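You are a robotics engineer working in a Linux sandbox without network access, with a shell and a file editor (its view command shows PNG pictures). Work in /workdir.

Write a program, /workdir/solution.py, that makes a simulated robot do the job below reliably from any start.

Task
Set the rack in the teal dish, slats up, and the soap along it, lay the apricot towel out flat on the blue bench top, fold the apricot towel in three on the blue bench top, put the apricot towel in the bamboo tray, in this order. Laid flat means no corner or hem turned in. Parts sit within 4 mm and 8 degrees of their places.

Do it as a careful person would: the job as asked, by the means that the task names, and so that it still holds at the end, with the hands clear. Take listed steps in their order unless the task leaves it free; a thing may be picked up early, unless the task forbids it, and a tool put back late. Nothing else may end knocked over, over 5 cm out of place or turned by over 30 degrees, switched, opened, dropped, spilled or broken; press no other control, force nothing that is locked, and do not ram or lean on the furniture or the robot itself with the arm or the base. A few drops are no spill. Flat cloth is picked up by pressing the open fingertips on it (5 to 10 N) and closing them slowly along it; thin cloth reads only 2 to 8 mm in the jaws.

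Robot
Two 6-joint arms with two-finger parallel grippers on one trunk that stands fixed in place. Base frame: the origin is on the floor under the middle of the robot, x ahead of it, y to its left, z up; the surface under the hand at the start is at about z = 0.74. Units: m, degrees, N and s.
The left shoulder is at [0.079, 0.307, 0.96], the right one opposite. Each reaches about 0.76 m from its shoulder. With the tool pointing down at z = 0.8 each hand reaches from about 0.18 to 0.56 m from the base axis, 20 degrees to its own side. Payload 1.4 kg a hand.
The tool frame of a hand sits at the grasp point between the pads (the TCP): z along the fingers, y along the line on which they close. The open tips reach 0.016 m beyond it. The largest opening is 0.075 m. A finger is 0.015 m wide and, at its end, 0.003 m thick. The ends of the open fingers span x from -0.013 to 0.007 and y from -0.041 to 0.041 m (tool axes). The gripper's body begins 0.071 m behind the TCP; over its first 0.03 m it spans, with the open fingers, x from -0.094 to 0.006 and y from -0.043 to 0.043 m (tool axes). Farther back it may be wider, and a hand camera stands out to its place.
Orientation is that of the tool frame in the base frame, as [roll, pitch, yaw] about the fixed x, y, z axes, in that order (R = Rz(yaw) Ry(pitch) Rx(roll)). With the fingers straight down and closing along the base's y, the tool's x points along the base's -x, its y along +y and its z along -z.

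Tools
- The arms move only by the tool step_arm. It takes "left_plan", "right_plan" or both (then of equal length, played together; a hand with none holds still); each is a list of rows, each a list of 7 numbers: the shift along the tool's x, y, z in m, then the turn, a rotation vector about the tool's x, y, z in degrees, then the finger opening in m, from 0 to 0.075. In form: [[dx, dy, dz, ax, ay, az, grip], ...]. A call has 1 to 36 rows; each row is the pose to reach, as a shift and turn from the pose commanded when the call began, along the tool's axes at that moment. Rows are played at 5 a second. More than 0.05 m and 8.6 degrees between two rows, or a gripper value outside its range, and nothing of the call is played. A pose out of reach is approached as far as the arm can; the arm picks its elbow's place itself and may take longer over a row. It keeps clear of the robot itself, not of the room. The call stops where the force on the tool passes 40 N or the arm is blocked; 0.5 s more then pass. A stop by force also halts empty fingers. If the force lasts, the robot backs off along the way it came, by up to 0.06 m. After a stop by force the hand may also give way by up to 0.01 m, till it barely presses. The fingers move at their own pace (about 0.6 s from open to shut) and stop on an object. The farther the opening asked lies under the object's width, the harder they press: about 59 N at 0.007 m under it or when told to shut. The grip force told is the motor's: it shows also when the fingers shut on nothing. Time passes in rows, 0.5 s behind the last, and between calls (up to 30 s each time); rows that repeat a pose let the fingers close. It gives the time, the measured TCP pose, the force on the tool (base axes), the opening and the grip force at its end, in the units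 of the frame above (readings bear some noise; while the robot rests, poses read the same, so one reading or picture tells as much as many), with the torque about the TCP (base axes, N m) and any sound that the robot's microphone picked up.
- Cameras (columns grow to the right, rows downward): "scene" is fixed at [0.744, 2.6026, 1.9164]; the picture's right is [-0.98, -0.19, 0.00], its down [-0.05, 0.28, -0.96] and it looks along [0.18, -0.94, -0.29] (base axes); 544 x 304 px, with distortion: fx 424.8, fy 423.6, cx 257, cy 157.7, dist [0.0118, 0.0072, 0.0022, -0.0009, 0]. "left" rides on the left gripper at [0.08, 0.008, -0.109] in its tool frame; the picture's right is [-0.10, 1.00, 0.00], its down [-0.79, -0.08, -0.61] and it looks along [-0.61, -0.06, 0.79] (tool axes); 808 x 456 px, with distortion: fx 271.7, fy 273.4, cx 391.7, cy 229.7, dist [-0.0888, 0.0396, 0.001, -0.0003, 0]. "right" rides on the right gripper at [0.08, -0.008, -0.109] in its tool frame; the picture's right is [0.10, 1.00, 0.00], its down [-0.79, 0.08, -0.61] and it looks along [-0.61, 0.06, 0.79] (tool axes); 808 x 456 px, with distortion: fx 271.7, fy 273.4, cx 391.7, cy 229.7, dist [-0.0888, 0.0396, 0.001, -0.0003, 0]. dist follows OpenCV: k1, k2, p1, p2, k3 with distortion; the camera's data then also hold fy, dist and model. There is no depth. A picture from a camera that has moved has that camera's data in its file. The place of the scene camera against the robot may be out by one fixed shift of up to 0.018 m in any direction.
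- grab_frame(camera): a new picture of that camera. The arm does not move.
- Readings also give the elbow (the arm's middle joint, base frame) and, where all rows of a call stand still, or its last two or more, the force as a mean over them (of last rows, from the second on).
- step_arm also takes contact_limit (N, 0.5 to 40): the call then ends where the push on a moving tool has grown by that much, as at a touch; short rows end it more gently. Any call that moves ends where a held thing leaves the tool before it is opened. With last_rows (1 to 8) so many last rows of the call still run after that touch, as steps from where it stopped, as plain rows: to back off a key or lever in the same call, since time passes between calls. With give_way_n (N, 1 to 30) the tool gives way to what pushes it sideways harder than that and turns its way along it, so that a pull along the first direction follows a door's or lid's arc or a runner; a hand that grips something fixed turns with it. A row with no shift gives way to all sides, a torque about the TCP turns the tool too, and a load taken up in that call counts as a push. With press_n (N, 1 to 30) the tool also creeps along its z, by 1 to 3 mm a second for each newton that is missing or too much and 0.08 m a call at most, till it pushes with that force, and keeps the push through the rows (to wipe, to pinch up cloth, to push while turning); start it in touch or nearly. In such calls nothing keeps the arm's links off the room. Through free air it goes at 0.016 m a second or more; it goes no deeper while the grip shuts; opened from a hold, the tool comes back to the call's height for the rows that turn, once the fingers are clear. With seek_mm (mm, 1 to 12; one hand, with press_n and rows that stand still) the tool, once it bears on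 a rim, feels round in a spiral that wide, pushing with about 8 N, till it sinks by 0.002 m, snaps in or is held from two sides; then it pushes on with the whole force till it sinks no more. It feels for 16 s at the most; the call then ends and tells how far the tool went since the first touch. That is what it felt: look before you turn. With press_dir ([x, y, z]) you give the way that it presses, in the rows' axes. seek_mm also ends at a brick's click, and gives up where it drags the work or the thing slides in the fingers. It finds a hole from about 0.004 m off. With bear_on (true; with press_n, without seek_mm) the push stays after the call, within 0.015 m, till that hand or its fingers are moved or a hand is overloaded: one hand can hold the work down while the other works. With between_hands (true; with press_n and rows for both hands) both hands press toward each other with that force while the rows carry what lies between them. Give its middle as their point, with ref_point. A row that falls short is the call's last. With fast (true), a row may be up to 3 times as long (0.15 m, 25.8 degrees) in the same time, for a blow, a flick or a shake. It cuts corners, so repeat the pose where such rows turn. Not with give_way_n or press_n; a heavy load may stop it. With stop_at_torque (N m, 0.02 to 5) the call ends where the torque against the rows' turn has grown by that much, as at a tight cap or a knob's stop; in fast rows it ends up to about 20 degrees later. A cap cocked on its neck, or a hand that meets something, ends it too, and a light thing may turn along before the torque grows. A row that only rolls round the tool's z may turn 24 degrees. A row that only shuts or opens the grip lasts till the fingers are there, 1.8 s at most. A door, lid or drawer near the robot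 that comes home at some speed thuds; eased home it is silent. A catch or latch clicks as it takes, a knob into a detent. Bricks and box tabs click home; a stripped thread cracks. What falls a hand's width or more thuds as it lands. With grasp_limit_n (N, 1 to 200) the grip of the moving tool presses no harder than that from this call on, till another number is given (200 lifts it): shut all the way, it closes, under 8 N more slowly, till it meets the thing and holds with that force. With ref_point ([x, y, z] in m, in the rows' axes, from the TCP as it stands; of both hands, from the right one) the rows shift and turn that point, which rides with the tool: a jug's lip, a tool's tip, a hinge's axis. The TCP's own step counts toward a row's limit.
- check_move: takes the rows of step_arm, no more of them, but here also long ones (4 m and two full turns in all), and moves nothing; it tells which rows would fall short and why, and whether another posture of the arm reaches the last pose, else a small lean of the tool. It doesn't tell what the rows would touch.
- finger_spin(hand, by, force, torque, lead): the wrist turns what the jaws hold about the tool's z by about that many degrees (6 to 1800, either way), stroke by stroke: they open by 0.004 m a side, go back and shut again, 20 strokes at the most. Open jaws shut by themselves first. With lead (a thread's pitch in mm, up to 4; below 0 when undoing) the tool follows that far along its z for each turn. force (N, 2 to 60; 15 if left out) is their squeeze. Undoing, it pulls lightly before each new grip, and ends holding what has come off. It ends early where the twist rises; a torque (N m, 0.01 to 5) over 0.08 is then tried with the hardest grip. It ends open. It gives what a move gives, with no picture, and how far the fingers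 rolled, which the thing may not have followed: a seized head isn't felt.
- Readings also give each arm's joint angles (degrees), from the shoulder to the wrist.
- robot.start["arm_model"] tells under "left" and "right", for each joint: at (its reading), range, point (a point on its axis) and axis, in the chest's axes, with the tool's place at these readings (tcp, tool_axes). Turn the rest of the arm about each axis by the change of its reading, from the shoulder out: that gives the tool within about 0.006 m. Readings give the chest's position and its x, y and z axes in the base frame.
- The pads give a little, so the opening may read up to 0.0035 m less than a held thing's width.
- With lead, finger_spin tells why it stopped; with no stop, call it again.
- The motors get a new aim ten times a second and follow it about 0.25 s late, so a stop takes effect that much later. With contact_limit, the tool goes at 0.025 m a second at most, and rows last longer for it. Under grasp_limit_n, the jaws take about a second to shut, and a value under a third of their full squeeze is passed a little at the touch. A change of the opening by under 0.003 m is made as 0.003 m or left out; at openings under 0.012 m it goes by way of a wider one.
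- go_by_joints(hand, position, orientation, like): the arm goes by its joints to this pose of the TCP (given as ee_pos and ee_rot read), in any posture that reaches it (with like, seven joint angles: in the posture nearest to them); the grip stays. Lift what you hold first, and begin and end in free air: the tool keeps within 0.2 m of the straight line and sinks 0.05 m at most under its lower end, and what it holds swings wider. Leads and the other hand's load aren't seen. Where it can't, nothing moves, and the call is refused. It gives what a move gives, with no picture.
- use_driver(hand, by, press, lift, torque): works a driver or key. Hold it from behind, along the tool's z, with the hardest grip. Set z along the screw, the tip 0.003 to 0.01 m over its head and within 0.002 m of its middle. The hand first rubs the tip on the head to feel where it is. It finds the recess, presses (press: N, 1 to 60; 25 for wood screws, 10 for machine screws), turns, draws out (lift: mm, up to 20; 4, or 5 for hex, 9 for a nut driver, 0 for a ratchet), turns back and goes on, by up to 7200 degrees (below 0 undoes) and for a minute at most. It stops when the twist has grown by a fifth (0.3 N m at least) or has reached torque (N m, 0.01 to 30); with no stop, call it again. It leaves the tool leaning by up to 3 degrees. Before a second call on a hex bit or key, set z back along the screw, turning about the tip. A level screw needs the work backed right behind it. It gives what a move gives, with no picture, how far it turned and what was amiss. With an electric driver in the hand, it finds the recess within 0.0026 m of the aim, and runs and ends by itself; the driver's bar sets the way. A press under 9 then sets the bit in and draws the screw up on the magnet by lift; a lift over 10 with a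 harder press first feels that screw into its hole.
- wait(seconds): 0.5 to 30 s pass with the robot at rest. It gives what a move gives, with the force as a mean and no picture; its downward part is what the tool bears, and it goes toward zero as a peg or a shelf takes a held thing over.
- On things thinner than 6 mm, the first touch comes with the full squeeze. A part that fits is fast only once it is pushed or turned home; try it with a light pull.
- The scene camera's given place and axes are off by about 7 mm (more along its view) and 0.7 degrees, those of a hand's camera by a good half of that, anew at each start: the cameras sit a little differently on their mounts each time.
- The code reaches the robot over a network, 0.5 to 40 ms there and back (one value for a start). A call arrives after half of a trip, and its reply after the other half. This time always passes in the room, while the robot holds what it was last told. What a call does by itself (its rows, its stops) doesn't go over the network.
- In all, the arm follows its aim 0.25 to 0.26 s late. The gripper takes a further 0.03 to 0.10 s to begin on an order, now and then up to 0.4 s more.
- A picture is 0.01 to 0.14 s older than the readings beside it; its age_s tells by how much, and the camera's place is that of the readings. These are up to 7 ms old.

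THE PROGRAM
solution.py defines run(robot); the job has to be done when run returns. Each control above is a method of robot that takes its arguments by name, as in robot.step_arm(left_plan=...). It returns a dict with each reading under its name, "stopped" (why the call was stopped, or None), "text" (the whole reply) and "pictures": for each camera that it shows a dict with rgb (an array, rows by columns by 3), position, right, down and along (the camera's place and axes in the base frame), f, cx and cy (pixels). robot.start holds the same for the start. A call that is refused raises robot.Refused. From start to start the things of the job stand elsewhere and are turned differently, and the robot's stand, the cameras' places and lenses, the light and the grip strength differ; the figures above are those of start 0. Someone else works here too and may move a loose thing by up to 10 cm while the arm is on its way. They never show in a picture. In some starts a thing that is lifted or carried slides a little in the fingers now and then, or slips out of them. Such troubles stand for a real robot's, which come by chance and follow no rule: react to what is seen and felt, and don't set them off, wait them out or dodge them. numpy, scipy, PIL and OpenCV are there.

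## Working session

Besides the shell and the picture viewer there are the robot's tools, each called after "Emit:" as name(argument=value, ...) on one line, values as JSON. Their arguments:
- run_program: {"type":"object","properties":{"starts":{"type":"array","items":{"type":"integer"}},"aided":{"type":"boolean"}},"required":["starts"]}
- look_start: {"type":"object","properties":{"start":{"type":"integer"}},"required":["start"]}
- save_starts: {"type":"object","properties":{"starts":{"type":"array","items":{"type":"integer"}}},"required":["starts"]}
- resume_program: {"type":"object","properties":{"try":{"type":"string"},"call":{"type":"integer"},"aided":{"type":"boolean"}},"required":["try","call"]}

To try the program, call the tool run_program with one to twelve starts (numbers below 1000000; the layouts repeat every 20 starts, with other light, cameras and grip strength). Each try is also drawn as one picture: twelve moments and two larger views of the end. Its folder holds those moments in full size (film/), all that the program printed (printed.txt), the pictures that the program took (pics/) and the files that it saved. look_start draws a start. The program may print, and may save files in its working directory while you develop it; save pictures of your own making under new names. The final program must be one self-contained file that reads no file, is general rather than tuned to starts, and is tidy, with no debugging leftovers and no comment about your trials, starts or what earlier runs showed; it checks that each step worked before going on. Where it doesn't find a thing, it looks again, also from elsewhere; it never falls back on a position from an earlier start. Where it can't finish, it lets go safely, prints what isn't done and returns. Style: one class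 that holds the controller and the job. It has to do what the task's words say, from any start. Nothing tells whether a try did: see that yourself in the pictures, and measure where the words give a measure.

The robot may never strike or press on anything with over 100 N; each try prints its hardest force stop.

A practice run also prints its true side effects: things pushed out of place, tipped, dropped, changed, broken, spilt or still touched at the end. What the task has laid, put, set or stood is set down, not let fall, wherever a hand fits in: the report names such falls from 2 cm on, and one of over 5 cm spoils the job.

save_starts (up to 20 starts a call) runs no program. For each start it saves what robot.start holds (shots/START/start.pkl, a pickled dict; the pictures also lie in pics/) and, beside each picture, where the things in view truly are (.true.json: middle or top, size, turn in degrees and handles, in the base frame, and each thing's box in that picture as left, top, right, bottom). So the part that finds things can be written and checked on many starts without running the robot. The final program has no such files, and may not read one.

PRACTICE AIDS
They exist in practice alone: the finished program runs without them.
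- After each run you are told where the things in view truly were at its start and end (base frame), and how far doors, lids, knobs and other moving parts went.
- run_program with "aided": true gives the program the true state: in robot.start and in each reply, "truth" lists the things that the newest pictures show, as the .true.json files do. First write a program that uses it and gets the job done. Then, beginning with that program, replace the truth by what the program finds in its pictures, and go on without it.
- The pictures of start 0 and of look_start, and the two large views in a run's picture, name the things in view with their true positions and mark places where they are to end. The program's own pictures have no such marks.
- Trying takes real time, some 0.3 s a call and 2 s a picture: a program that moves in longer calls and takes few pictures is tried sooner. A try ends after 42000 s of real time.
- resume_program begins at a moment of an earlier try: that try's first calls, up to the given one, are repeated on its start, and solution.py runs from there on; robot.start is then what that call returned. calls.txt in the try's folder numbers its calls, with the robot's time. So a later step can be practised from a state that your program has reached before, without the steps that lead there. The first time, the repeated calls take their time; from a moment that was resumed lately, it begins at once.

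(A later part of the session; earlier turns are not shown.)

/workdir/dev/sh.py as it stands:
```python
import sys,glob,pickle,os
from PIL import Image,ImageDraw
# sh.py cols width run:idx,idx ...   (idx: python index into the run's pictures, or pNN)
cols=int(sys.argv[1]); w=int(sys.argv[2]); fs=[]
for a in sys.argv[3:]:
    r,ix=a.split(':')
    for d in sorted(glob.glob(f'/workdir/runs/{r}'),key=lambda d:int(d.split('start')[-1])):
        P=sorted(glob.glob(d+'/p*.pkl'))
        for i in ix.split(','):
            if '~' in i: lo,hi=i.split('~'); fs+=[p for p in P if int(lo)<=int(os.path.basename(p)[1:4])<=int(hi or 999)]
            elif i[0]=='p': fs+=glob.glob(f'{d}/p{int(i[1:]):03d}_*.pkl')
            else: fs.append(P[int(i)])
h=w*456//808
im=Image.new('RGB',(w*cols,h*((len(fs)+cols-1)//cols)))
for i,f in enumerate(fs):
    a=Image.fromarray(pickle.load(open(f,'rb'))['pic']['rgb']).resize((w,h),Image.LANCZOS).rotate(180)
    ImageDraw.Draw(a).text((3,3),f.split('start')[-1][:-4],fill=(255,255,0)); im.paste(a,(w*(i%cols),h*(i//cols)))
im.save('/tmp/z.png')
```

```bash
cd /workdir/dev; ./ev.sh '037*' 2>&1 | cut -c1-420; grep -h ELBOW -A6 ../runs/037*/log.txt | cut -c1-200
```

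```text
== 037_start303
!held !force
== 037_start305
SEAT@97 SEAT@129 
 143@128: 
 153@152:Ra T.311 LC12 RA118 
 172@184:Lh T.481 LC11 RA16 spr(LC13 RA12) flap(.46) c[B4,A43,A7,A89,C198,D11] a[] 
 198@230: I(.434 .174 .0559 .427 F .47) a[D10] 
 212@261:Lf T.484 LD21 RB15 spr(LD20 RB13) flap(.54) c[B4,B79,A6] a[A7] ste(LD26 RA25) 
 246@324:LfRf cur(LD22 RA20) laid(.84) 
 251@341: I(.436 .249 .1042 .486 F .86) c[B53,C49,D7] a[D9] c[A4,B16,C63] a[A3] 
 274@382:LfRf cur(LD25 RA37) laid(.9) 
 279@397: I(.442 .264 .1105 .500 T .93) CHEC@414 pull(.93) a[A5] c[B4] a[] end(.94) sssssssss I(.289 .173 .0455 .314 F .38) FOLD@475T stack(.03 .0083 .0) hang(.12) down(.3) I(.137 .278 .0354 .306 F .34) PUT_@528T SEAT@555 CHEC@555
== 037_start306
SEAT@36 SEAT@127 
 147@127: 
 155@147:Ra T.326 LB15 RD90 
 174@177:Lh 
 197@211:Lh 
 220@243:Lh T.419 LB8 RD45 
 244@279:Rh T.439 LB18 RD48 spr(LB12 RD45) flap(.5) c[C12,D179,A15,B10] 
 267@326: I(.416 .177 .0600 .427 F .51) a[C6] 
 279@347:Rf T.477 LA21 RC32 spr(LA21 RC30) flap(.48) c[D12,D183,B4] a[B4] ste(LB34 RC33) 
 307@407:LfRf cur(LB33 RC30) laid(.95) 
 312@424: I(.433 .272 .1151 .495 T .99) CHEC@436 pull(.99) a[C9] c[D9] a[D8] end(.95) sssssssss I(.284 .168 .0447 .299 F .38) FOLD@499T stack(.03 .0076 .0) hang(.1) down(.34) I(.161 .276 .0437 .302 F .38) PUT_@543T CHEC@547
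== 037_start307
SEAT@104 SEAT@165 
 185@164: !held 
 195@188:Ra 
 213@204:Ra T.346 LC24 RA86 
 233@236:Lh T.448 LC20 RA15 spr(LC16 RA12) flap(.51) c[B9,A39,D9] a[B8] ste(LC20 RB31) 
 262@295:LhRf cur(LC18 RB29) laid(.75) 
 267@310: I(.438 .232 .0979 .483 F .81) c[C104,D15] a[D15] a[D10] c[A6,B83] a[A4] 
 297@365:LfRf cur(LD22 RA31) laid(.94) 
 302@386: I(.444 .284 .1185 .512 T .98) CHEC@398 pull(.98) a[A18] c[B8] a[B11] end(.94) sssssssss I(.307 .160 .0450 .317 F .37) FOLD@464F 
 345@464: I(.299 .161 .0443 .307 F .37) a[A88] 
 358@492:Lf T.388 LD80 RB17 
 377@525:Rh T.35 LC70 RB9 
 401@567:Lh
== 037_start309
SEAT@39 SEAT@84 
 92@83: 
 101@107:Ra T.324 LC34 RA97 
 120@135:Lh T.445 LC35 RA42 spr(LC34 RA44) flap(.49) c[B9,D11] a[B6] ste(LC33 RB29) 
 148@194:LhRf cur(LC31 RB29) laid(.76) 
 153@210: I(.437 .224 .0950 .481 F .8) c[A4,B73,C72,D10] a[D9] c[A4,B85,C81] a[A3] 
 175@251:LfRf cur(LD23 RA30) laid(.95) 
 180@268: I(.437 .280 .1164 .508 T .99) CHEC@284 pull(.99) a[D9] c[C10] a[C8] end(.97) sssssssss I(.282 .160 .0431 .301 F .36) FOLD@343T stack(.03 .0074 .0) hang(.1) down(.33) I(.156 .274 .0407 .297 F .36) PUT_@388T CHEC@390
== 037_start311
SEAT@39 SEAT@64 
 71@64: 
 81@86:Ra T.314 LC19 RA107 
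 100@117:Lh 
 120@146:Lh 
 141@174:Lh T.411 LC11 RA28 
 159@205:Rh T.471 LC18 RA14 spr(LC16 RA19) flap(.53) c[B7,C43,D8] a[D9] ste(LD25 RA19) 
 187@265:LfRh cur(LD24 RA17) laid(.78) 
 192@279: I(.439 .278 .1163 .477 F .99) c[A10,D14,C10] a[C8] c[B44,A5,D18] a[B38] 
 214@321:LfRf cur(LC30 RB25) laid(.94) 
 219@336: I(.443 .274 .1182 .511 T 1.0) CHEC@354 pull(1.0) a[B6] c[A5] c[A5] a[A7] end(.96) sssssssss I(.281 .161 .0424 .299 F .36) FOLD@416T stack(.03 .0092 .0) hang(.1) down(.33) I(.151 .276 .0401 .299 F .36) PUT_@465T CHEC@469
== 037_start312
SEAT@44 SEAT@71 
 67@71:
== 037_start313
SEAT@37 SEAT@70 
 66@70: 
 76@94:Ra T.314 LC21 RA96 
 101@141:Lh T.41 LC23 RA34 
 122@178:Rh 
 133@192:Rh T.428 LC15 RA32 spr(LC14 RA32) flap(.43) c[B7,C18,D8] a[D10] ste(LD22 RA32) 
 163@249:LfRh cur(LD21 RA31) laid(.6) 
 168@264: I(.382 .220 .0742 .416 F .63) a[C12] 
 181@292:Lf T.451 LC27 RA18 spr(LC26 RA19) flap(.43) c[B7,A16,D116] a[B6] ste(LC32 RB32) 
 209@344:LfRf cur(LC28 RB29) laid(.89) 
 214@359: I(.430 .262 .1079 .494 F .92) c[B14,A19,D17,C13] a[C12] c[B3,A16] a[B5] 
 236@405:LfRf cur(LC30 RB33) laid(.9) 
 241@420: I(.439 .261 .1109 .499 T .94) CHEC@437 pull(.94) a[B6] c[A7] c[A6] a[A13] end(.96) sssssssss I(.284 .157 .0429 .310 F .37) FOLD@500T stack(.03 .0091 .0) hang(.09) down(.34) I(.144 .285 .0399 .313 F .37) PUT_@550T CHEC@554
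== 037_start314
SEAT@37
== 037_start317
SEAT@33 !force SEAT@87 
 84@86: 
 93@114:Ra T.334 LC23 RA112 
 112@143:Lh T.457 LC16 RA25 spr(LC23 RA24) flap(.49) c[A9,D10] 
 136@187: I(.431 .178 .0586 .426 F .51) a[D3] 
 149@215:Lf 
 178@267:Lf T.471 LD19 RB28 spr(LD22 RB27) flap(.4) c[A4,B12] a[A7] ste(LD27 RA33) 
 206@319:LfRf cur(LD27 RA32) laid(.93) 
 211@336: I(.434 .280 .1147 .500 T .96) CHEC@346 pull(.96) a[] c[B9] a[B8] end(.95) sssssssss I(.287 .161 .0445 .304 F .37) FOLD@409T stack(.03 .008 .0) hang(.1) down(.35) I(.163 .284 .0448 .301 F .39) PUT_@453T CHEC@456
== 037_start318
SEAT@52 SEAT@81 
 83@80: 
 92@102:Ra T.214 LD18 RA105 
 119@146:Lh 
 143@183:Lh T.432 LD24 RA7 spr(LD20 RA5) flap(.34) c[B18,A68] 
 166@225: I(.421 .120 .0443 .426 F .38) a[D75] 
 178@248:Lf T.452 LD63 RB21 spr(LD57 RB20) flap(.48) c[A5,B8,B80,C170] a[A4] ste(LC100 RA34) 
 206@310:LfRf cur(LC108 RA32) laid(.79) 
 211@327: I(.416 .258 .0948 .461 F .81) c[B11,D87] a[D89] c[A17,B7,C96] a[A16] 
 233@371:LfRf cur(LD89 RA42) laid(.76) 
 238@393: I(.427 .249 .0957 .454 F .82) c[B10,D73] a[D78] a[D64] c[A20,B6] a[A19] 
 268@449:LfRf cur(LD88 RA38) laid(.73) 
 273@466: I(.432 .231 .0934 .456 F .79) a[] a[A6] 
 288@487:Rf T.465 LC29 RA28 spr(LC30 RA31) flap(.47) c[D3,B9,C242] a[D3] a[D5] ste(LD42 RA38) 
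 325@557:LfRf cur(LD42 RA34) laid(.9) 
 330@574:
== 037_start319

ELBOW [ 0.671 -0.192  1.055] [9.9, 52.6, 0.0, 22.2, 50.3, 89.9, -0.2]
380 554.6 play_rows<park 12 R[ 0.265 -0.4    0.229] w0.0750 F[0.8, 0.7, -0.1] 
ELBOW [-20.8, -1.2, 0.0, 104.8, 75.1, 90.3, -21.9]
```

```bash
cd /workdir/dev; cat part3_parts.py
```

```text
    # ------------------------------------------------------------------ finding things

    def survey(self):
        """Look over the bench from several postures, so that both arms are modelled."""
        for x, y, z, yaw in ((0.32, 0.22, 0.99, -10), (0.42, 0.27, 0.97, -75), (0.36, 0.16, 0.92, 20)):
            self.follow({hand: [(np.array([x, 0.04 + y * SIDE[hand], z]), facing(yaw * SIDE[hand]), OPEN)]
                         for hand in HANDS}, hold=1)
            for hand in HANDS:
                self.look(hand)

    def park(self, hands):
        """Take hands up and out of the way."""
        hands = [hand for hand in hands if np.linalg.norm(self.pose(hand)[0] - self.rest_pose(hand)[0]) > 0.03]
        if hands:
            self.rise(hands, 0.12)
            self.follow({hand: [(*self.rest_pose(hand), None)] for hand in hands})

    def lookouts(self, first):
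        """Pictures of the bench from one place after another, beginning with the given hand."""
        for x, y, z, yaw, tilt in ((0.33, 0.13, 0.95, -10, 0), (0.42, 0.3, 0.98, -60, 10), (0.3, 0.3, 0.99, 15, 5),
                                   (0.5, 0.1, 0.98, -25, 25), (0.26, 0.05, 0.93, -30, 0), (0.55, 0.35, 0.98, 10, 25)):
            for hand in (first, OTHER[first]):
                self.park([OTHER[hand]])
                self.rise([hand], 0.12)
                self.move(hand, np.array([x, y * SIDE[hand], z]), facing(yaw * SIDE[hand], tilt), hold=1)
                yield self.look(hand)

    def find(self, name, hand):
        """Look from place to place until a thing that stands on the bench is seen."""
        if not any(name in view.seen for view in self.lookouts(hand)):
            raise RuntimeError(f"the {name} is not to be seen")

    # ------------------------------------------------------------------ rack and soap

    def place_of(self, name):
        """Where a part belongs."""
        place, axes = self.thing("dish")
        return at(place + axes @ self.rack_offset * (0.5 if name == "soap" else 0.0), SEAT[name]), axes

    @staticmethod
    def grasp_pose(pose, flip, tilt, above=0.0):
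        """TCP pose for taking a part by its long sides."""
        axes = facing(heading(pose[1][:, 0]) + flip, tilt)
        return pose[0] + [0, 0, GRASP_HEIGHT + above] - axes @ TIP, axes

    def plan_carry(self, source, target, hands=HANDS):
        """The hand, the flips at both ends and the tilt that best reach both poses, or None."""
        options = []
        for hand in hands:
            for tilt in (0, 8, -8, 16, 24, 32):
                ends = [max((min(self.slack(hand, *self.grasp_pose(pose, flip, tilt, above)) for above in (0.0, 0.06)), flip)
                            for flip in (0, 180)) for pose in (source, target)]
                room = min(ends[0][0], ends[1][0])
                if room > 3:
                    options.append((min(room, 18) - 0.3 * abs(tilt), hand, ends[0][1], ends[1][1], tilt))
        return max(options)[1:] if options else None

    def distance(self, name, points):
        """How far points lie outside a thing, seen from above."""
        place, axes = self.thing(name)
        beyond = np.abs((points - place) @ axes)[..., :2] - np.array(SIZE[name][:2]) / 2
        return np.linalg.norm(np.maximum(beyond, 0), axis=-1) + np.minimum(beyond.max(-1), 0)

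    def room_for_part(self, spot, source):
        """Whether a part that comes from source can be set down at a spot."""
        return self.distance("bench", spot) < -0.06 and all(
            self.distance(name, spot) > 0.07 or np.linalg.norm(self.thing(name)[0] - source) < 0.01 for name in self.on_bench)

    def halfway(self, source, target):
        """A free spot on the bench from which a part can be carried on, where no single carry does it."""
        near = self.thing("bench")[0][0] - SIZE["bench"][0] / 2
        spots = [(at((x, y), 0.0), rot(2, yaw)) for x in np.arange(near + 0.07, 0.62, 0.03)
                 for y in self.thing("bench")[0][1] + np.arange(-0.2, 0.16, 0.03) for yaw in (0, 45, 90, 135)]
        for spot in sorted(spots, key=lambda spot: np.linalg.norm(spot[0] - [0.4, 0.0, TOP])):
            if self.room_for_part(spot[0], source[0]) and self.plan_carry(source, spot) and self.plan_carry(spot, target):
                return spot
        raise RuntimeError("a part is out of reach")

    def part_seen(self, view, name):
        """A part's pose in the picture: on the bench, or in or on the dish."""
        if name in view.seen:
            return self.thing(name)
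        beside = view.mask["bench"] | view.mask["dish"] | (view.mask["wood"] & (name == "soap"))
        match = self.track(view, name, self.place_of(name), [12, 12, 4, 8, 8, 8], beside, margin=24)
        if match is None or match.agreeing < 0.75 * len(match.rays):
            match = self.search(view, name, SEAT[name], beside) or match
        if match is None or self.distance("dish", match.pose[0]) > 0.02:
            match = self.search(view, name)
        if match is None or match.doubt[:2].max() > 2.5:
            return None
        return match.pose

    def pick(self, name, source, target):
        """Take a part up. Returns (hand, the part's pose in the tool frame), or None with empty hands."""
        opening = SIZE[name][1] + 0.016
        for _ in range(6):
            plan = self.plan_carry(source, target) or self.plan_carry(source, self.halfway(source, target))
            hand, flip, _, tilt = plan
            hover = self.grasp_pose(source, flip, tilt, 0.035)
            self.park([OTHER[hand]])
            if np.linalg.norm(self.pose(hand)[0] - hover[0]) > 0.02 or np.linalg.norm(turn_of(hover[1] @ self.pose(hand)[1].T)) > 12:
                self.rise([hand], 0.08)
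                self.move(hand, hover[0] + [0, 0, 0.04], hover[1], opening)
            self.move(hand, *hover, opening, pace=0.025, hold=1)
            seen = self.part_seen(self.look(hand), name)
            if seen is None:
                return None
            twist = wrap(heading(seen[1][:, 0]) - heading(source[1][:, 0]), 180)
            near = np.linalg.norm(seen[0] - source[0]) < 0.008 and abs(twist) < 8
            source = seen[0], rot(2, heading(source[1][:, 0]) + twist)
            if near:
                break
        else:
            return None
        grasp = self.grasp_pose(source, flip, tilt)
        self.settle(hand, *self.grasp_pose(source, flip, tilt, 0.016), 0.002, 3)
        if not self.move(hand, *grasp, pace=0.006, contact_limit=8):
            self.settle(hand, *grasp, 0.0008, 4)
        if abs(self.pose(hand)[0][2] - grasp[0][2]) < 0.003:
            self.set_grip([hand], 0.0, 6, grasp_limit_n=25)
            place, axes = self.pose(hand)
            inside = axes.T @ (source[0] + [0, 0, 0.012] - place) * [1, 0, 1] - axes.T @ [0, 0, 0.012]
            if self.holds(hand, name):
                self.on_bench.discard(name)
                self.move(hand, place + [0, 0, TOP + CARRY_HEIGHT - source[0][2]], axes)
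                return hand, (inside, grasp[1].T @ source[1])
        self.set_grip([hand], OPEN, 3)
        self.rise([hand], 0.08)
        return None

    def holds(self, hand, name):
        return -0.007 < self.width(hand) - SIZE[name][1] < 0.006

    def held_pose(self, view, name, held):
        """A held part's pose in the tool frame, corrected by the picture."""
        place, axes = view.tool
        beside = view.mask["bench"] | view.mask["dish"] | (view.mask["wood"] & (name == "soap"))
        match = self.track(view, name, (place + axes @ held[0], axes @ held[1]), [10, 2, 3, 1.5, 6, 2], beside, margin=30)
        return held if match is None else (axes.T @ (match.pose[0] - place), axes.T @ match.pose[1])

    def carry_pose(self, hand, held, target, above):
        """TCP pose that has the held part level, that high over the target."""
        poses = []
        for flip in (0, 180):
            axes = target[1] @ rot(2, flip) @ held[1].T
            poses.append((target[0] + [0, 0, above] - axes @ held[0], axes))
        return max(poses, key=lambda pose: self.slack(hand, *pose))

    def put(self, hand, name, held, spot=None):
        """Carry the held part to its place, or to a spot on the bench, and set it down."""
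        clear, low = (0.018 if name == "rack" else 0.01), 0.0015
        above, trims, checks = clear, 0, 0
        for _ in range(14):
            target = spot or self.place_of(name)
            far = np.linalg.norm((self.tip(hand) - target[0])[:2]) > 0.018
            if far:
                above = clear
            goal = self.carry_pose(hand, held, target, TOP + CARRY_HEIGHT - target[0][2] if far else above)
            if self.slack(hand, *goal) < 0 and not spot:
                spot = self.halfway_in_hand(hand, held)
                continue
            if far:
                self.rise([hand], CARRY_HEIGHT + GRASP_HEIGHT)
                self.move(hand, *goal, pace=0.025, hold=1)
            else:
                self.settle(hand, *goal, *((0.0015, 2) if above == clear else (0.0008, 4)))
            if not self.holds(hand, name):
                break
            view = self.look(hand)
            held = self.held_pose(view, name, held)
            if not spot and "dish" not in view.seen and checks < 2:
                self.rise([hand], 0.1 + 0.03 * checks)
                self.look(hand)
                above, checks = clear, checks + 1
                continue
            target = spot or self.place_of(name)
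            off = self.carry_pose(hand, held, target, above)[0] - self.pose(hand)[0]
            if far or np.linalg.norm(off) > (0.004 if above == clear else 0.006):
                above = clear
            elif above == clear:
                self.settle(hand, *self.carry_pose(hand, held, target, clear - 0.003), 0.001, 4)
                self.settle(hand, *self.carry_pose(hand, held, target, 0.005), 0.0012, 2)
                if self.pose(hand)[0][2] < self.carry_pose(hand, held, target, 0.009)[0][2]:
                    above = low
            elif np.hypot(*off[:2]) < 0.0012 + 0.0003 * trims:
                break
            else:
                trims += 1
        else:
            self.lower_part(hand)
        self.set_grip([hand], SIZE[name][1] + 0.01, 3)
        place = self.pose(hand)[0]
        self.follow({hand: [(place + [0, 0, 0.02], None, None), (place + [0, 0, 0.045], None, OPEN)]}, pace=0.012, hold=2)

    def lower_part(self, hand):
        """Go straight down with a held part till it touches."""
        for height, limit in ((CARRY_HEIGHT, 20), (0.0, 6), (0.0, 6)):
            drop = self.tip(hand)[2] - TOP - GRASP_HEIGHT - height
            if drop > 0.002:
                self.move(hand, self.pose(hand)[0] - [0, 0, drop], contact_limit=limit)

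    def halfway_in_hand(self, hand, held):
        """A free spot on the bench that the hand reaches with the part as it holds it."""
        place, axes = self.pose(hand)
        spots = [(at(place + rot(2, a)[:, 0] * r, 0.0), rot(2, heading((axes @ held[1])[:, 0])))
                 for r in (0.0, 0.04, 0.08, 0.12, 0.16) for a in range(0, 360, 30)]
        for spot in spots:
            if self.room_for_part(spot[0], place) and self.slack(hand, *self.carry_pose(hand, held, spot, 0.02)) > 3:
                return spot
        raise RuntimeError("no free spot for a part")

    def sits(self, name, pose, within, turned):
        """Whether a part with that pose lies level in its place: in the middle of the dish, the soap also of the rack."""
        place, axes = self.thing("dish")
        off, twist = (pose[0] - at(place, SEAT[name])) @ axes, wrap(heading(pose[1][:, 0]) - heading(axes[:, 0]), 180)
        aside = max(np.hypot(*off[:2]), np.hypot(*(off - self.rack_offset * (name == "soap"))[:2]))
        return abs(off[2]) < 0.0045 and pose[1][2, 2] > np.cos(np.radians(6.5)) and aside < within and abs(twist) < turned

    def seat(self, name, source):
        """Bring a part from a pose, if that is known, to its place and check it there; again if it isn't well within the limits."""
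        hand = "right" if name == "rack" else "left"
        for attempt in range(8):
            if "dish" not in self.found:
                self.find("dish", hand)
            if source is None:
                source = next(filter(None, (self.part_seen(view, name) for view in self.lookouts(hand))), None)
            if source is None:
                raise RuntimeError(f"the {name} is not to be seen")
            taken = self.pick(name, source, self.place_of(name))
            if taken:
                hand, held = taken
                direct = self.slack(hand, *self.carry_pose(hand, held, self.place_of(name), 0.02)) > 0
                self.put(hand, name, held, None if direct else self.halfway(source, self.place_of(name)))
            view = self.look(hand)
            source = self.part_seen(view, name) if taken else None
            if source is not None and "dish" in view.seen and self.sits(name, source, SEATED[name] + 0.0002 * attempt, 4.5):
                if name == "rack":
                    place, axes = self.place_of(name)
                    self.rack_offset = axes.T @ (source[0] - place) * [1, 1, 0]
                return
        raise RuntimeError(f"the {name} would not sit in its place")

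    def check_parts(self):
        """Look whether the soap is still in its place; if not, seat it again, after the rack if that is out as well."""
        for above in (0.05, 0.065, 0.04):
            place = self.place_of("soap")
            hand, flip, _, tilt = self.plan_carry(place, place) or ("left", 0, 0, 24)
            self.make_room(OTHER[hand])
            self.rise([hand], 0.09)
            self.move(hand, *self.grasp_pose(place, flip, tilt, above), OPEN, hold=1)
            view = self.look(hand)
            soap = self.part_seen(view, "soap")
            if soap is not None and self.sits("soap", soap, 0.0036, 7):
                return
        if soap is None or self.distance("dish", soap[0]) > 0.02:
            rack = self.part_seen(view, "rack")
            if rack is None or not self.sits("rack", rack, 0.0036, 7):
                self.seat("rack", rack)
        self.seat("soap", soap)
```

```bash
cd /workdir/dev; for s in 303 319; do echo == $s; sed 's/play_rows<//; s/, /,/g; s/0\./\./g' ../runs/037_start$s/log.txt | cut -c1-150 | head -95 | tail -86; done
```

```text
== 303
10 11.3 park<pick 6 L[.27  .398 .223] w.0750 F[-.3,-.9,-1.1] 
11 14.9 move<pick 15 R[ .315 -.171  .09 ] w.0660 F[2.1,1.0,-.8] 
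12 16.1 move<pick 3 R[ .315 -.174  .046] w.0660 F[.3,.0,1.4] 
13 look right ['dish','rack']
14 17.3 move<settle 2 R[ .314 -.171  .027] w.0660 F[-.5,-.2,1.3] 
15 18.5 move<pick 3 R[ .313 -.171  .011] w.0660 F[-1.1,.1,.4] 
16 19.3 move<settle 1 R[ .317 -.17   .012] w.0660 F[-.1,1.5,-.9] 
17 2.0 move<settle 1 R[ .315 -.17   .013] w.0660 F[1.2,1.6,-.7] 
18 22.6 set_grip<pick<seat<g 6 R[ .315 -.17   .013] w.0493 F[2.0,1.5,-.4] 
19 23.5 move<pick 2 R[ .315 -.169  .056] w.0493 F[1.7,.9,-2.5] 
20 26.3 move<put 7 R[ .344 -.042  .056] w.0109 F[2.0,2.2,-.1] stopped in row 7 (right hand): the held thing left the tool; the commanded pose is now t
21 27.8 set_grip<put<seat<g 3 R[ .344 -.042  .056] w.0598 F[.8,1.2,.1] 
22 29.8 put<seat 7 R[ .343 -.043  .099] w.0748 F[.0,-.2,-1.4] 
23 look right ['dish','soap']
    seen rack est [ -8.9 -18.6   2.7] -2.1 17 true [ -6 -30  12] -8 12
24 31.2 move<pick 1 R[ .334 -.062  .09 ] w.0658 F[1.1,1.7,-.8] 
25 32.4 move<pick 3 R[ .334 -.065  .05 ] w.0658 F[-.9,-.6,.9] 
26 look right ['dish','soap']
    seen rack est [ -7.8 -1.8   2. ] -3.7 10 true [ -6 -30  12] -8 12
27 33.6 move<pick 2 R[ .335 -.056  .047] w.0658 F[-3.4,-3.9,.9] 
28 look right ['dish','soap']
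    seen rack est [ -7.5 -13.5   2.9] -4.1 9 true [ -6 -30  12] -8 12
29 34.9 move<settle 2 R[ .337 -.058  .029] w.0658 F[.3,1.1,1.4] 
30 36.0 move<pick 3 R[ .336 -.058  .013] w.0658 F[.4,.0,1.3] 
31 36.8 move<settle 1 R[ .336 -.057  .013] w.0658 F[.1,.6,.4] 
32 39.3 set_grip<pick<seat<g 6 R[ .336 -.057  .012] w.0495 F[.9,1.0,-.2] 
33 4.3 move<pick 2 R[ .337 -.056  .055] w.0495 F[.7,1.1,-1.4] 
34 41.4 move<settle 3 R[ .343 -.043  .033] w.0495 F[-1.6,-2.8,.4] 
35 look right ['soap']
    held rack est [-.7 -9.7 31.9] .1 7 true [  0 -18  33] 0 12
36 42.6 rise<put 2 R[ .342 -.044  .1  ] w.0495 F[.5,.1,-2.4] 
37 look right ['dish','soap']
38 44.7 move<settle 7 R[ .346 -.031  .027] w.0495 F[.3,2.4,-.5] 
39 45.5 move<settle 1 R[ .345 -.03   .026] w.0495 F[1.4,3.0,.0] 
40 look right []
    held rack est [ 2.3 -3.5 26.2] -.5 5 true [ 2 -5 26] 0 5
41 46.9 rise<put 3 R[ .345 -.031  .13 ] w.0495 F[-.7,-1.9,-1.8] 
42 look right ['dish','soap']
43 49.4 move<settle 9 R[ .343 -.027  .025] w.0495 F[-1.8,-1.5,.8] 
44 look right ['dish']
    held rack est [ 1.3 -.3 28.5] .0 0 true [ 0 -1 27] 0 0
45 5.4 move<settle 1 R[ .343 -.026  .019] w.0495 F[.6,.8,1.7] 
46 51.1 move<settle 1 R[ .343 -.028  .019] w.0495 F[-1.6,-2.8,1.7] 
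47 51.9 move<settle 1 R[ .342 -.026  .018] w.0495 F[1.9,2.9,6.5] 
48 52.6 move<settle 1 R[ .343 -.027  .017] w.0495 F[-.5,-.2,9.7] 
49 53.4 move<settle 1 R[ .343 -.027  .019] w.0495 F[1.4,3.2,5.2] 
50 54.2 move<settle 1 R[ .343 -.028  .018] w.0495 F[-.9,-.6,4.8] 
51 look right ['dish']
    held rack est [-.5  .  21.4] .2 0 true [-1  0 21] 1 0
52 55.1 move<settle 1 R[ .342 -.027  .017] w.0495 F[-.3,1.7,9.5] 
53 55.8 move<settle 1 R[ .342 -.027  .016] w.0495 F[-1.4,.9,13.8] 
54 56.6 move<settle 1 R[ .343 -.027  .018] w.0495 F[2.2,4.3,9.0] 
55 57.4 move<settle 1 R[ .342 -.027  .018] w.0495 F[-.7,1.4,5.6] 
56 look right ['dish']
    held rack est [-.5 -.1 21. ] -.2 1 true [-1  0 21] 0 0
57 58.3 move<settle 1 R[ .342 -.026  .017] w.0495 F[-1.7,1.2,12.7] 
58 59.1 move<settle 1 R[ .342 -.027  .016] w.0495 F[-1.5,1.4,16.0] 
59 59.8 move<settle 1 R[ .342 -.027  .017] w.0495 F[1.1,4.5,12.3] 
60 6.6 move<settle 1 R[ .342 -.027  .018] w.0495 F[-.7,2.8,1.0] 
61 look right ['dish']
    held rack est [-.5  .  2.9] .1 0 true [-1  0 21] 1 0
62 61.5 move<settle 1 R[ .341 -.028  .018] w.0495 F[-3.0,-.2,8.6] 
63 62.2 move<settle 1 R[ .342 -.028  .018] w.0495 F[-2.1,.5,7.0] 
64 look right ['dish']
    held rack est [-.5  .  21.1] -.0 0 true [-1  0 21] 0 0
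65 63.2 move<settle 1 R[ .342 -.027  .017] w.0495 F[-2.5,1.4,12.4] 
66 63.9 move<settle 1 R[ .342 -.027  .016] w.0495 F[-2.7,.5,16.0] 
67 64.7 move<settle 1 R[ .342 -.027  .017] w.0495 F[.0,4.8,11.0] 
68 65.5 move<settle 1 R[ .342 -.027  .018] w.0495 F[-.8,2.6,9.1] 
69 look right ['dish']
    held rack est [-.7  .1 2.4] .1 0 true [-1  0 21] 1 0
70 66.3 move<settle 1 R[ .342 -.027  .018] w.0495 F[.0,4.4,8.1] 
71 67.1 move<settle 1 R[ .342 -.028  .018] w.0495 F[1.3,1.8,6.4] 
72 look right ['dish']
    held rack est [-.6 -.2 2.9] -.1 0 true [-1  0 21] 0 0
73 68.1 move<settle 1 R[ .342 -.028  .018] w.0495 F[-1.4,-.2,2.9] 
74 68.8 move<settle 1 R[ .342 -.028  .019] w.0495 F[1.2,2.8,3.6] 
75 look right ['dish']
    held rack est [-.3 -.3 21.5] -.2 0 true [-1 -1 21] 0 0
76 69.8 move<settle 1 R[ .342 -.027  .017] w.0495 F[-2.4,-.6,9.4] 
77 7.5 move<settle 1 R[ .343 -.027  .017] w.0495 F[-2.2,2.2,12.6] 
78 71.3 move<settle 1 R[ .343 -.027  .018] w.0495 F[.2,3.5,8.1] 
79 72.0 move<settle 1 R[ .343 -.027  .018] w.0495 F[-1.3,2.5,6.4] 
80 look right ['dish']
    held rack est [-.4 -.3 21.1] .0 0 true [-1  1 21] 1 0
81 73.0 move<settle 1 R[ .342 -.028  .018] w.0495 F[.8,4.9,4.5] 
== 319
10 1.7 park<pick 6 L[.272 .4   .226] w.0749 F[2.5,-.7,-.7] 
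11 14.1 move<pick 14 R[ .414 -.12   .087] w.0659 F[.2,.5,1.7] 
12 15.3 move<pick 3 R[ .412 -.118  .045] w.0659 F[-3.1,-1.8,1.0] 
13 look right ['basket','rack']
14 16.5 move<settle 2 R[ .415 -.12   .028] w.0659 F[-1.9,.2,2.8] 
15 17.2 move<settle 1 R[ .414 -.119  .028] w.0659 F[-1.3,-.8,.0] 
16 17.9 move<settle 1 R[ .416 -.116  .03 ] w.0659 F[2.7,1.3,-2.5] 
17 19.7 move<pick 3 R[ .416 -.119  .013] w.0659 F[.4,.1,.5] 
18 2.4 move<settle 1 R[ .415 -.118  .012] w.0659 F[-4.1,-1.5,.9] 
19 21.1 move<settle 1 R[ .418 -.118  .015] w.0659 F[-.5,-.4,-.8] 
20 21.9 move<settle 1 R[ .417 -.117  .015] w.0659 F[2.1,.8,-.4] 
21 22.6 move<settle 1 R[ .415 -.119  .013] w.0659 F[-.5,-.5,.2] 
22 25.1 set_grip<pick<seat<g 6 R[ .413 -.119  .012] w.0493 F[-1.4,-.8,2.2] 
23 26.2 move<pick 2 R[ .417 -.118  .056] w.0493 F[3.9,1.7,-1.7] 
24 28.3 move<put 8 R[.443 .041 .057] w.0493 F[-4.9,-4.0,.3] 
25 look right ['dish','soap']
    held rack est [-.9 -2.9 45. ] .6 1 true [ 0  0 46] 0 1
26 29.5 move<settle 2 R[.444 .042 .035] w.0493 F[-.6,-1.0,1.2] 
27 3.3 move<settle 1 R[.443 .042 .032] w.0493 F[4.5,4.6,-1.3] 
28 look right ['dish']
    held rack est [ .3 -.9 22.1] -.3 0 true [ 1  2 22] 0 1
29 31.2 move<settle 1 R[.443 .042 .033] w.0493 F[-5.6,-4.6,-.3] 
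30 31.9 move<settle 1 R[.442 .044 .03 ] w.0493 F[1.1,.4,.9] 
31 32.7 move<settle 1 R[.444 .041 .03 ] w.0493 F[3.3,1.6,-1.0] 
32 33.4 move<settle 1 R[.442 .043 .03 ] w.0493 F[2.1,1.2,-.7] 
33 34.1 move<settle 1 R[.444 .043 .025] w.0493 F[.9,.4,1.1] 
34 34.9 move<settle 1 R[.441 .042 .019] w.0493 F[-.7,-.7,1.8] 
35 35.6 move<settle 1 R[.442 .04  .019] w.0493 F[.3,-.9,1.9] 
36 36.3 move<settle 1 R[.441 .042 .018] w.0493 F[-.8,-2.0,4.6] 
37 37.1 move<settle 1 R[.442 .041 .018] w.0493 F[-.8,.2,4.4] 
38 37.8 move<settle 1 R[.441 .042 .018] w.0493 F[.3,-1.3,3.9] 
39 look right ['dish']
    held rack est [-1.3  3.   8.6] -.8 0 true [-1  2 10] 0 1
40 38.7 move<settle 1 R[.443 .042 .02 ] w.0493 F[4.4,3.5,1.6] 
41 39.4 move<settle 1 R[.443 .041 .019] w.0493 F[-4.4,-3.2,.9] 
42 4.1 move<settle 1 R[.443 .042 .02 ] w.0493 F[-2.3,-.5,3.4] 
43 4.9 move<settle 1 R[.444 .041 .019] w.0493 F[-3.0,-2.1,2.1] 
44 look right ['dish']
    held rack est [ .4  3.2 1.2] .4 0 true [ 0  4 11] 1 1
45 41.8 move<settle 1 R[.443 .044 .021] w.0493 F[3.5,3.1,1.8] 
46 42.5 move<settle 1 R[.443 .043 .02 ] w.0493 F[-2.3,-1.6,1.6] 
47 43.2 move<settle 1 R[.443 .043 .02 ] w.0493 F[-.3,.9,2.9] 
48 44.0 move<settle 1 R[.443 .043 .02 ] w.0493 F[-2.8,-1.1,3.4] 
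49 look right ['dish']
    held rack est [.  2.9 9.1] -.6 2 true [ 0  3 10] 0 1
50 44.9 move<settle 1 R[.442 .043 .02 ] w.0493 F[-3.2,-1.2,1.9] 
51 45.6 move<settle 1 R[.443 .038 .018] w.0493 F[-3.1,-1.4,2.2] 
52 46.3 move<settle 1 R[.443 .038 .018] w.0493 F[-1.0,.0,.5] 
53 47.1 move<settle 1 R[.443 .038 .018] w.0493 F[-.1,1.0,.4] 
54 look right ['dish']
    held rack est [-.3 -4.6  8.9] .9 1 true [-1  0  8] 1 1
55 48.0 move<settle 1 R[.443 .039 .017] w.0493 F[-4.1,-3.2,2.4] 
56 48.7 move<settle 1 R[.442 .041 .017] w.0493 F[4.3,2.7,1.6] 
57 49.5 move<settle 1 R[.443 .04  .017] w.0493 F[2.2,1.5,1.9] 
58 5.4 move<settle 1 R[.443 .042 .017] w.0493 F[3.0,1.7,.7] 
59 look right ['dish']
    held rack est [-.3 -4.   8.5] .0 0 true [0 0 7] 0 0
60 51.3 move<settle 1 R[.443 .042 .016] w.0493 F[-4.9,-4.3,3.2] 
61 52.0 move<settle 1 R[.446 .041 .016] w.0493 F[-3.9,-3.2,2.5] 
62 52.8 move<settle 1 R[.444 .043 .016] w.0493 F[-2.9,-3.8,1.4] 
63 look right ['dish']
    held rack est [ .8 -.4  7.4] -.2 1 true [1 1 7] 0 0
64 58.9 set_grip<put<seat<g 3 R[.445 .042 .016] w.0493 F[-3.2,-3.0,3.4] 
65 6.8 put<seat 7 R[.442 .041 .045] w.0493 F[.9,.8,-2.5] 
66 look right ['dish','soap']
    seen rack est [  3.7 -17.1  33.2] 2.6 2 true [0 2 7] 0 1
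67 62.1 rise<park 2 R[.442 .041 .115] w.0493 F[3.3,2.2,-2.2] 
68 65.2 park<pick 13 R[ .269 -.4    .221] w.0493 F[.3,1.5,-2.6] 
69 67.9 move<pick 11 L[.438 .042 .118] w.0659 F[-5.9,3.4,-.9] 
70 69.1 move<pick 3 L[.442 .042 .079] w.0659 F[.7,.4,.8] 
71 look left ['soap']
72 look right []
73 7.4 rise<park 2 L[.444 .042 .116] w.0659 F[.7,-1.0,-1.1] 
74 73.2 park<lookouts 11 L[.269 .399 .227] w.0659 F[-1.0,-1.3,-1.9] 
75 75.4 move<lookouts 8 R[ .332 -.128  .195] w.0493 F[-2.9,-1.1,-2.1] 
76 look right ['basket','soap']
77 77.5 park<lookouts 7 R[ .272 -.402  .227] w.0493 F[-1.7,2.3,-3.1] 
78 79.7 move<lookouts 8 L[.331 .125 .196] w.0659 F[-2.5,1.5,-1.4] 
79 look left ['basket','soap','tray']
80 82.0 park<lookouts 8 L[.27  .401 .224] w.0659 F[-2.9,-.9,-1.5] 
81 84.5 move<lookouts 10 R[ .42  -.295  .224] w.0493 F[-2.4,-1.3,-2.9] 
82 look right ['basket']
83 87.2 park<lookouts 9 R[ .276 -.4    .228] w.0493 F[2.4,-1.0,-1.9] 
84 89.7 move<lookouts 10 L[.424 .294 .226] w.0659 F[-4.8,.8,-2.4] 
85 look left ['soap','tray']
86 92.3 park<lookouts 9 L[.272 .399 .227] w.0659 F[2.2,-.5,1.0] 
```

```bash
cd /workdir/dev; export PYTHONPATH=$PYTHONPATH:.; sed 's/play_rows<//; s/, /,/g; s/0\./\./g' ../runs/037_start314/log.txt | cut -c1-130 | awk 'NR>36' | grep -v "park<" | head -48; grep look ../runs/037_start312/log.txt | grep -v "<" | tr '\n' ';' | tr -d "',"; python3 sh.py 4 400 '037*312:2~9' '037*312:68~90'
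```

```text
34 35.4 set_grip<put<seat<g 3 R[ .266 -.089  .025] w.0603 F[.4,.9,-1.2] 
35 37.3 put<seat 7 R[ .266 -.091  .07 ] w.0750 F[1.0,-.5,-1.3] 
36 look right ['basket','dish','soap']
    seen rack est [-.3  .5  8. ] .6 1 true [0 1 7] 0 0
  ## SEAT 36 37 False [0 1 7] 0 0 | [-65 128   4] 81 0
37 38.2 rise<pick 1 R[ .266 -.09   .081] w.0750 F[-.3,-.3,-1.0] 
38 41.0 move<pick 11 R[.209 .024 .087] w.0600 F[-1.4,-3.0,.4]  right hand out of reach,approached as far as the arm can: row 11 (r
39 41.7 move<pick 3 R[.208 .027 .077] w.0600 F[.2,.9,.8]  right hand out of reach,approached as far as the arm can: row 1 (row 1: 
40 look right ['dish','soap']
41 42.6 move<settle 5 R[.209 .025 .077] w.0600 F[.9,.2,1.2]  right hand out of reach,approached as far as the arm can: row 1 (row 
42 43.3 move<settle 5 R[.209 .025 .077] w.0600 F[.7,-.9,1.2]  right hand out of reach,approached as far as the arm can: row 1 (row
43 44.0 move<settle 5 R[.209 .025 .077] w.0600 F[.5,-.2,.5]  right hand out of reach,approached as far as the arm can: row 1 (row 
44 44.8 move<pick 11 R[.209 .025 .077] w.0600 F[-.2,-.2,.9]  right hand out of reach,approached as far as the arm can: row 1 (row 
45 46.1 set_grip<pick<seat<g 3 R[.209 .025 .077] w.0750 F[-.1,.9,-.3] 
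46 look left ['dish','soap','tray']
47 47.1 rise<park 2 R[.208 .024 .116] w.0750 F[1.3,3.1,-1.7] 
49 52.2 move<lookouts 8 L[.331 .128 .191] w.0750 F[-2.1,1.3,-1.1] 
50 look left ['basket','dish','soap','tray']
52 57.2 move<pick 12 R[.207 .001 .1  ] w.0600 F[-1.7,-2.6,.1]  right hand out of reach,approached as far as the arm can: row 12 (r
53 58.1 move<pick 4 R[.206 .014 .083] w.0600 F[-.9,-2.6,.2]  right hand out of reach,approached as far as the arm can: row 2 (row 
54 look right ['dish','soap']
55 59.0 move<settle 5 R[.207 .014 .082] w.0600 F[-.5,-2.1,-.6]  right hand out of reach,approached as far as the arm can: row 1 (r
56 59.7 move<settle 5 R[.207 .014 .082] w.0600 F[-.9,-1.7,.0]  right hand out of reach,approached as far as the arm can: row 1 (ro
57 6.4 move<settle 5 R[.207 .014 .082] w.0600 F[-.7,-1.9,-.1]  right hand out of reach,approached as far as the arm can: row 1 (ro
58 61.2 move<pick 13 R[.207 .014 .082] w.0600 F[-.1,-.9,.1]  right hand out of reach,approached as far as the arm can: row 1 (row 
59 62.5 set_grip<pick<seat<g 3 R[.206 .014 .082] w.0750 F[-1.3,-1.3,.0] 
60 look left ['dish','soap','tray']
61 63.3 rise<park 1 R[.208 .015 .12 ] w.0750 F[.1,-.6,-1.8] 
63 68.2 move<lookouts 8 L[.333 .128 .195] w.0750 F[-2.3,2.0,-.6] 
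64 look left ['basket','dish','soap','tray']
66 73.4 move<pick 12 R[.208 .009 .099] w.0600 F[-2.2,-4.1,-1.2]  right hand out of reach,approached as far as the arm can: row 12 
67 74.3 move<pick 4 R[.207 .018 .079] w.0600 F[-.8,-1.8,.2]  right hand out of reach,approached as far as the arm can: row 2 (row 
68 look right ['dish','soap']
69 75.2 move<settle 5 R[.208 .019 .078] w.0600 F[-1.1,-2.0,.3]  right hand out of reach,approached as far as the arm can: row 1 (r
70 75.9 move<settle 5 R[.207 .019 .078] w.0600 F[-.8,-1.7,.4]  right hand out of reach,approached as far as the arm can: row 1 (ro
71 76.6 move<settle 5 R[.207 .019 .078] w.0600 F[-1.6,-1.2,.1]  right hand out of reach,approached as far as the arm can: row 1 (r
72 77.3 move<pick 12 R[.207 .019 .078] w.0600 F[-.9,-1.8,.4]  right hand out of reach,approached as far as the arm can: row 1 (row
73 78.7 set_grip<pick<seat<g 3 R[.207 .02  .078] w.0750 F[-.4,-.5,.1] 
74 look left ['dish','soap','tray']
75 79.8 rise<park 2 R[.209 .022 .119] w.0750 F[.0,-.5,-1.3] 
77 84.6 move<lookouts 8 L[.33  .128 .194] w.0750 F[-2.7,1.6,-1.4] 
78 look left ['basket','dish','soap','tray']
80 89.4 move<pick 12 R[ .208 -.003  .104] w.0600 F[-2.6,-3.9,.6]  right hand out of reach,approached as far as the arm can: row 11
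81 9.3 move<pick 4 R[.207 .01  .083] w.0600 F[-1.5,-1.9,-.8]  right hand out of reach,approached as far as the arm can: row 2 (row
82 look right ['dish','soap']
83 91.2 move<settle 5 R[.207 .01  .083] w.0600 F[-1.2,-2.4,.1]  right hand out of reach,approached as far as the arm can: row 1 (r
84 91.9 move<settle 5 R[.207 .01  .083] w.0600 F[.0,-2.6,.2]  right hand out of reach,approached as far as the arm can: row 1 (row
85 92.7 move<settle 5 R[.207 .011 .083] w.0600 F[-.8,-3.0,.6]  right hand out of reach,approached as far as the arm can: row 1 (ro
2 look left [dish soap tray];3 look right [dish rack soap];5 look left [dish tray];6 look right [dish rack];8 look left [dish soap tray];9 look right [dish rack soap];13 look right [dish rack];15 look right [dish rack];25 look right [dish soap];28 look right [dish soap];36 look right [dish soap];39 look right [dish soap];42 look right [dish soap];46 look right [dish soap];56 look right [dish];59 look right [dish];62 look right [dish];64 look right [dish];67 look right [dish];70 look right [dish];73 look left [dish tray];76 look right [dish];79 look left [dish tray];82 look right [dish];85 look left [dish tray];88 look right [];91 look left [dish];94 look right [dish];97 look left [dish];100 look right [];103 look left [tray];
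```

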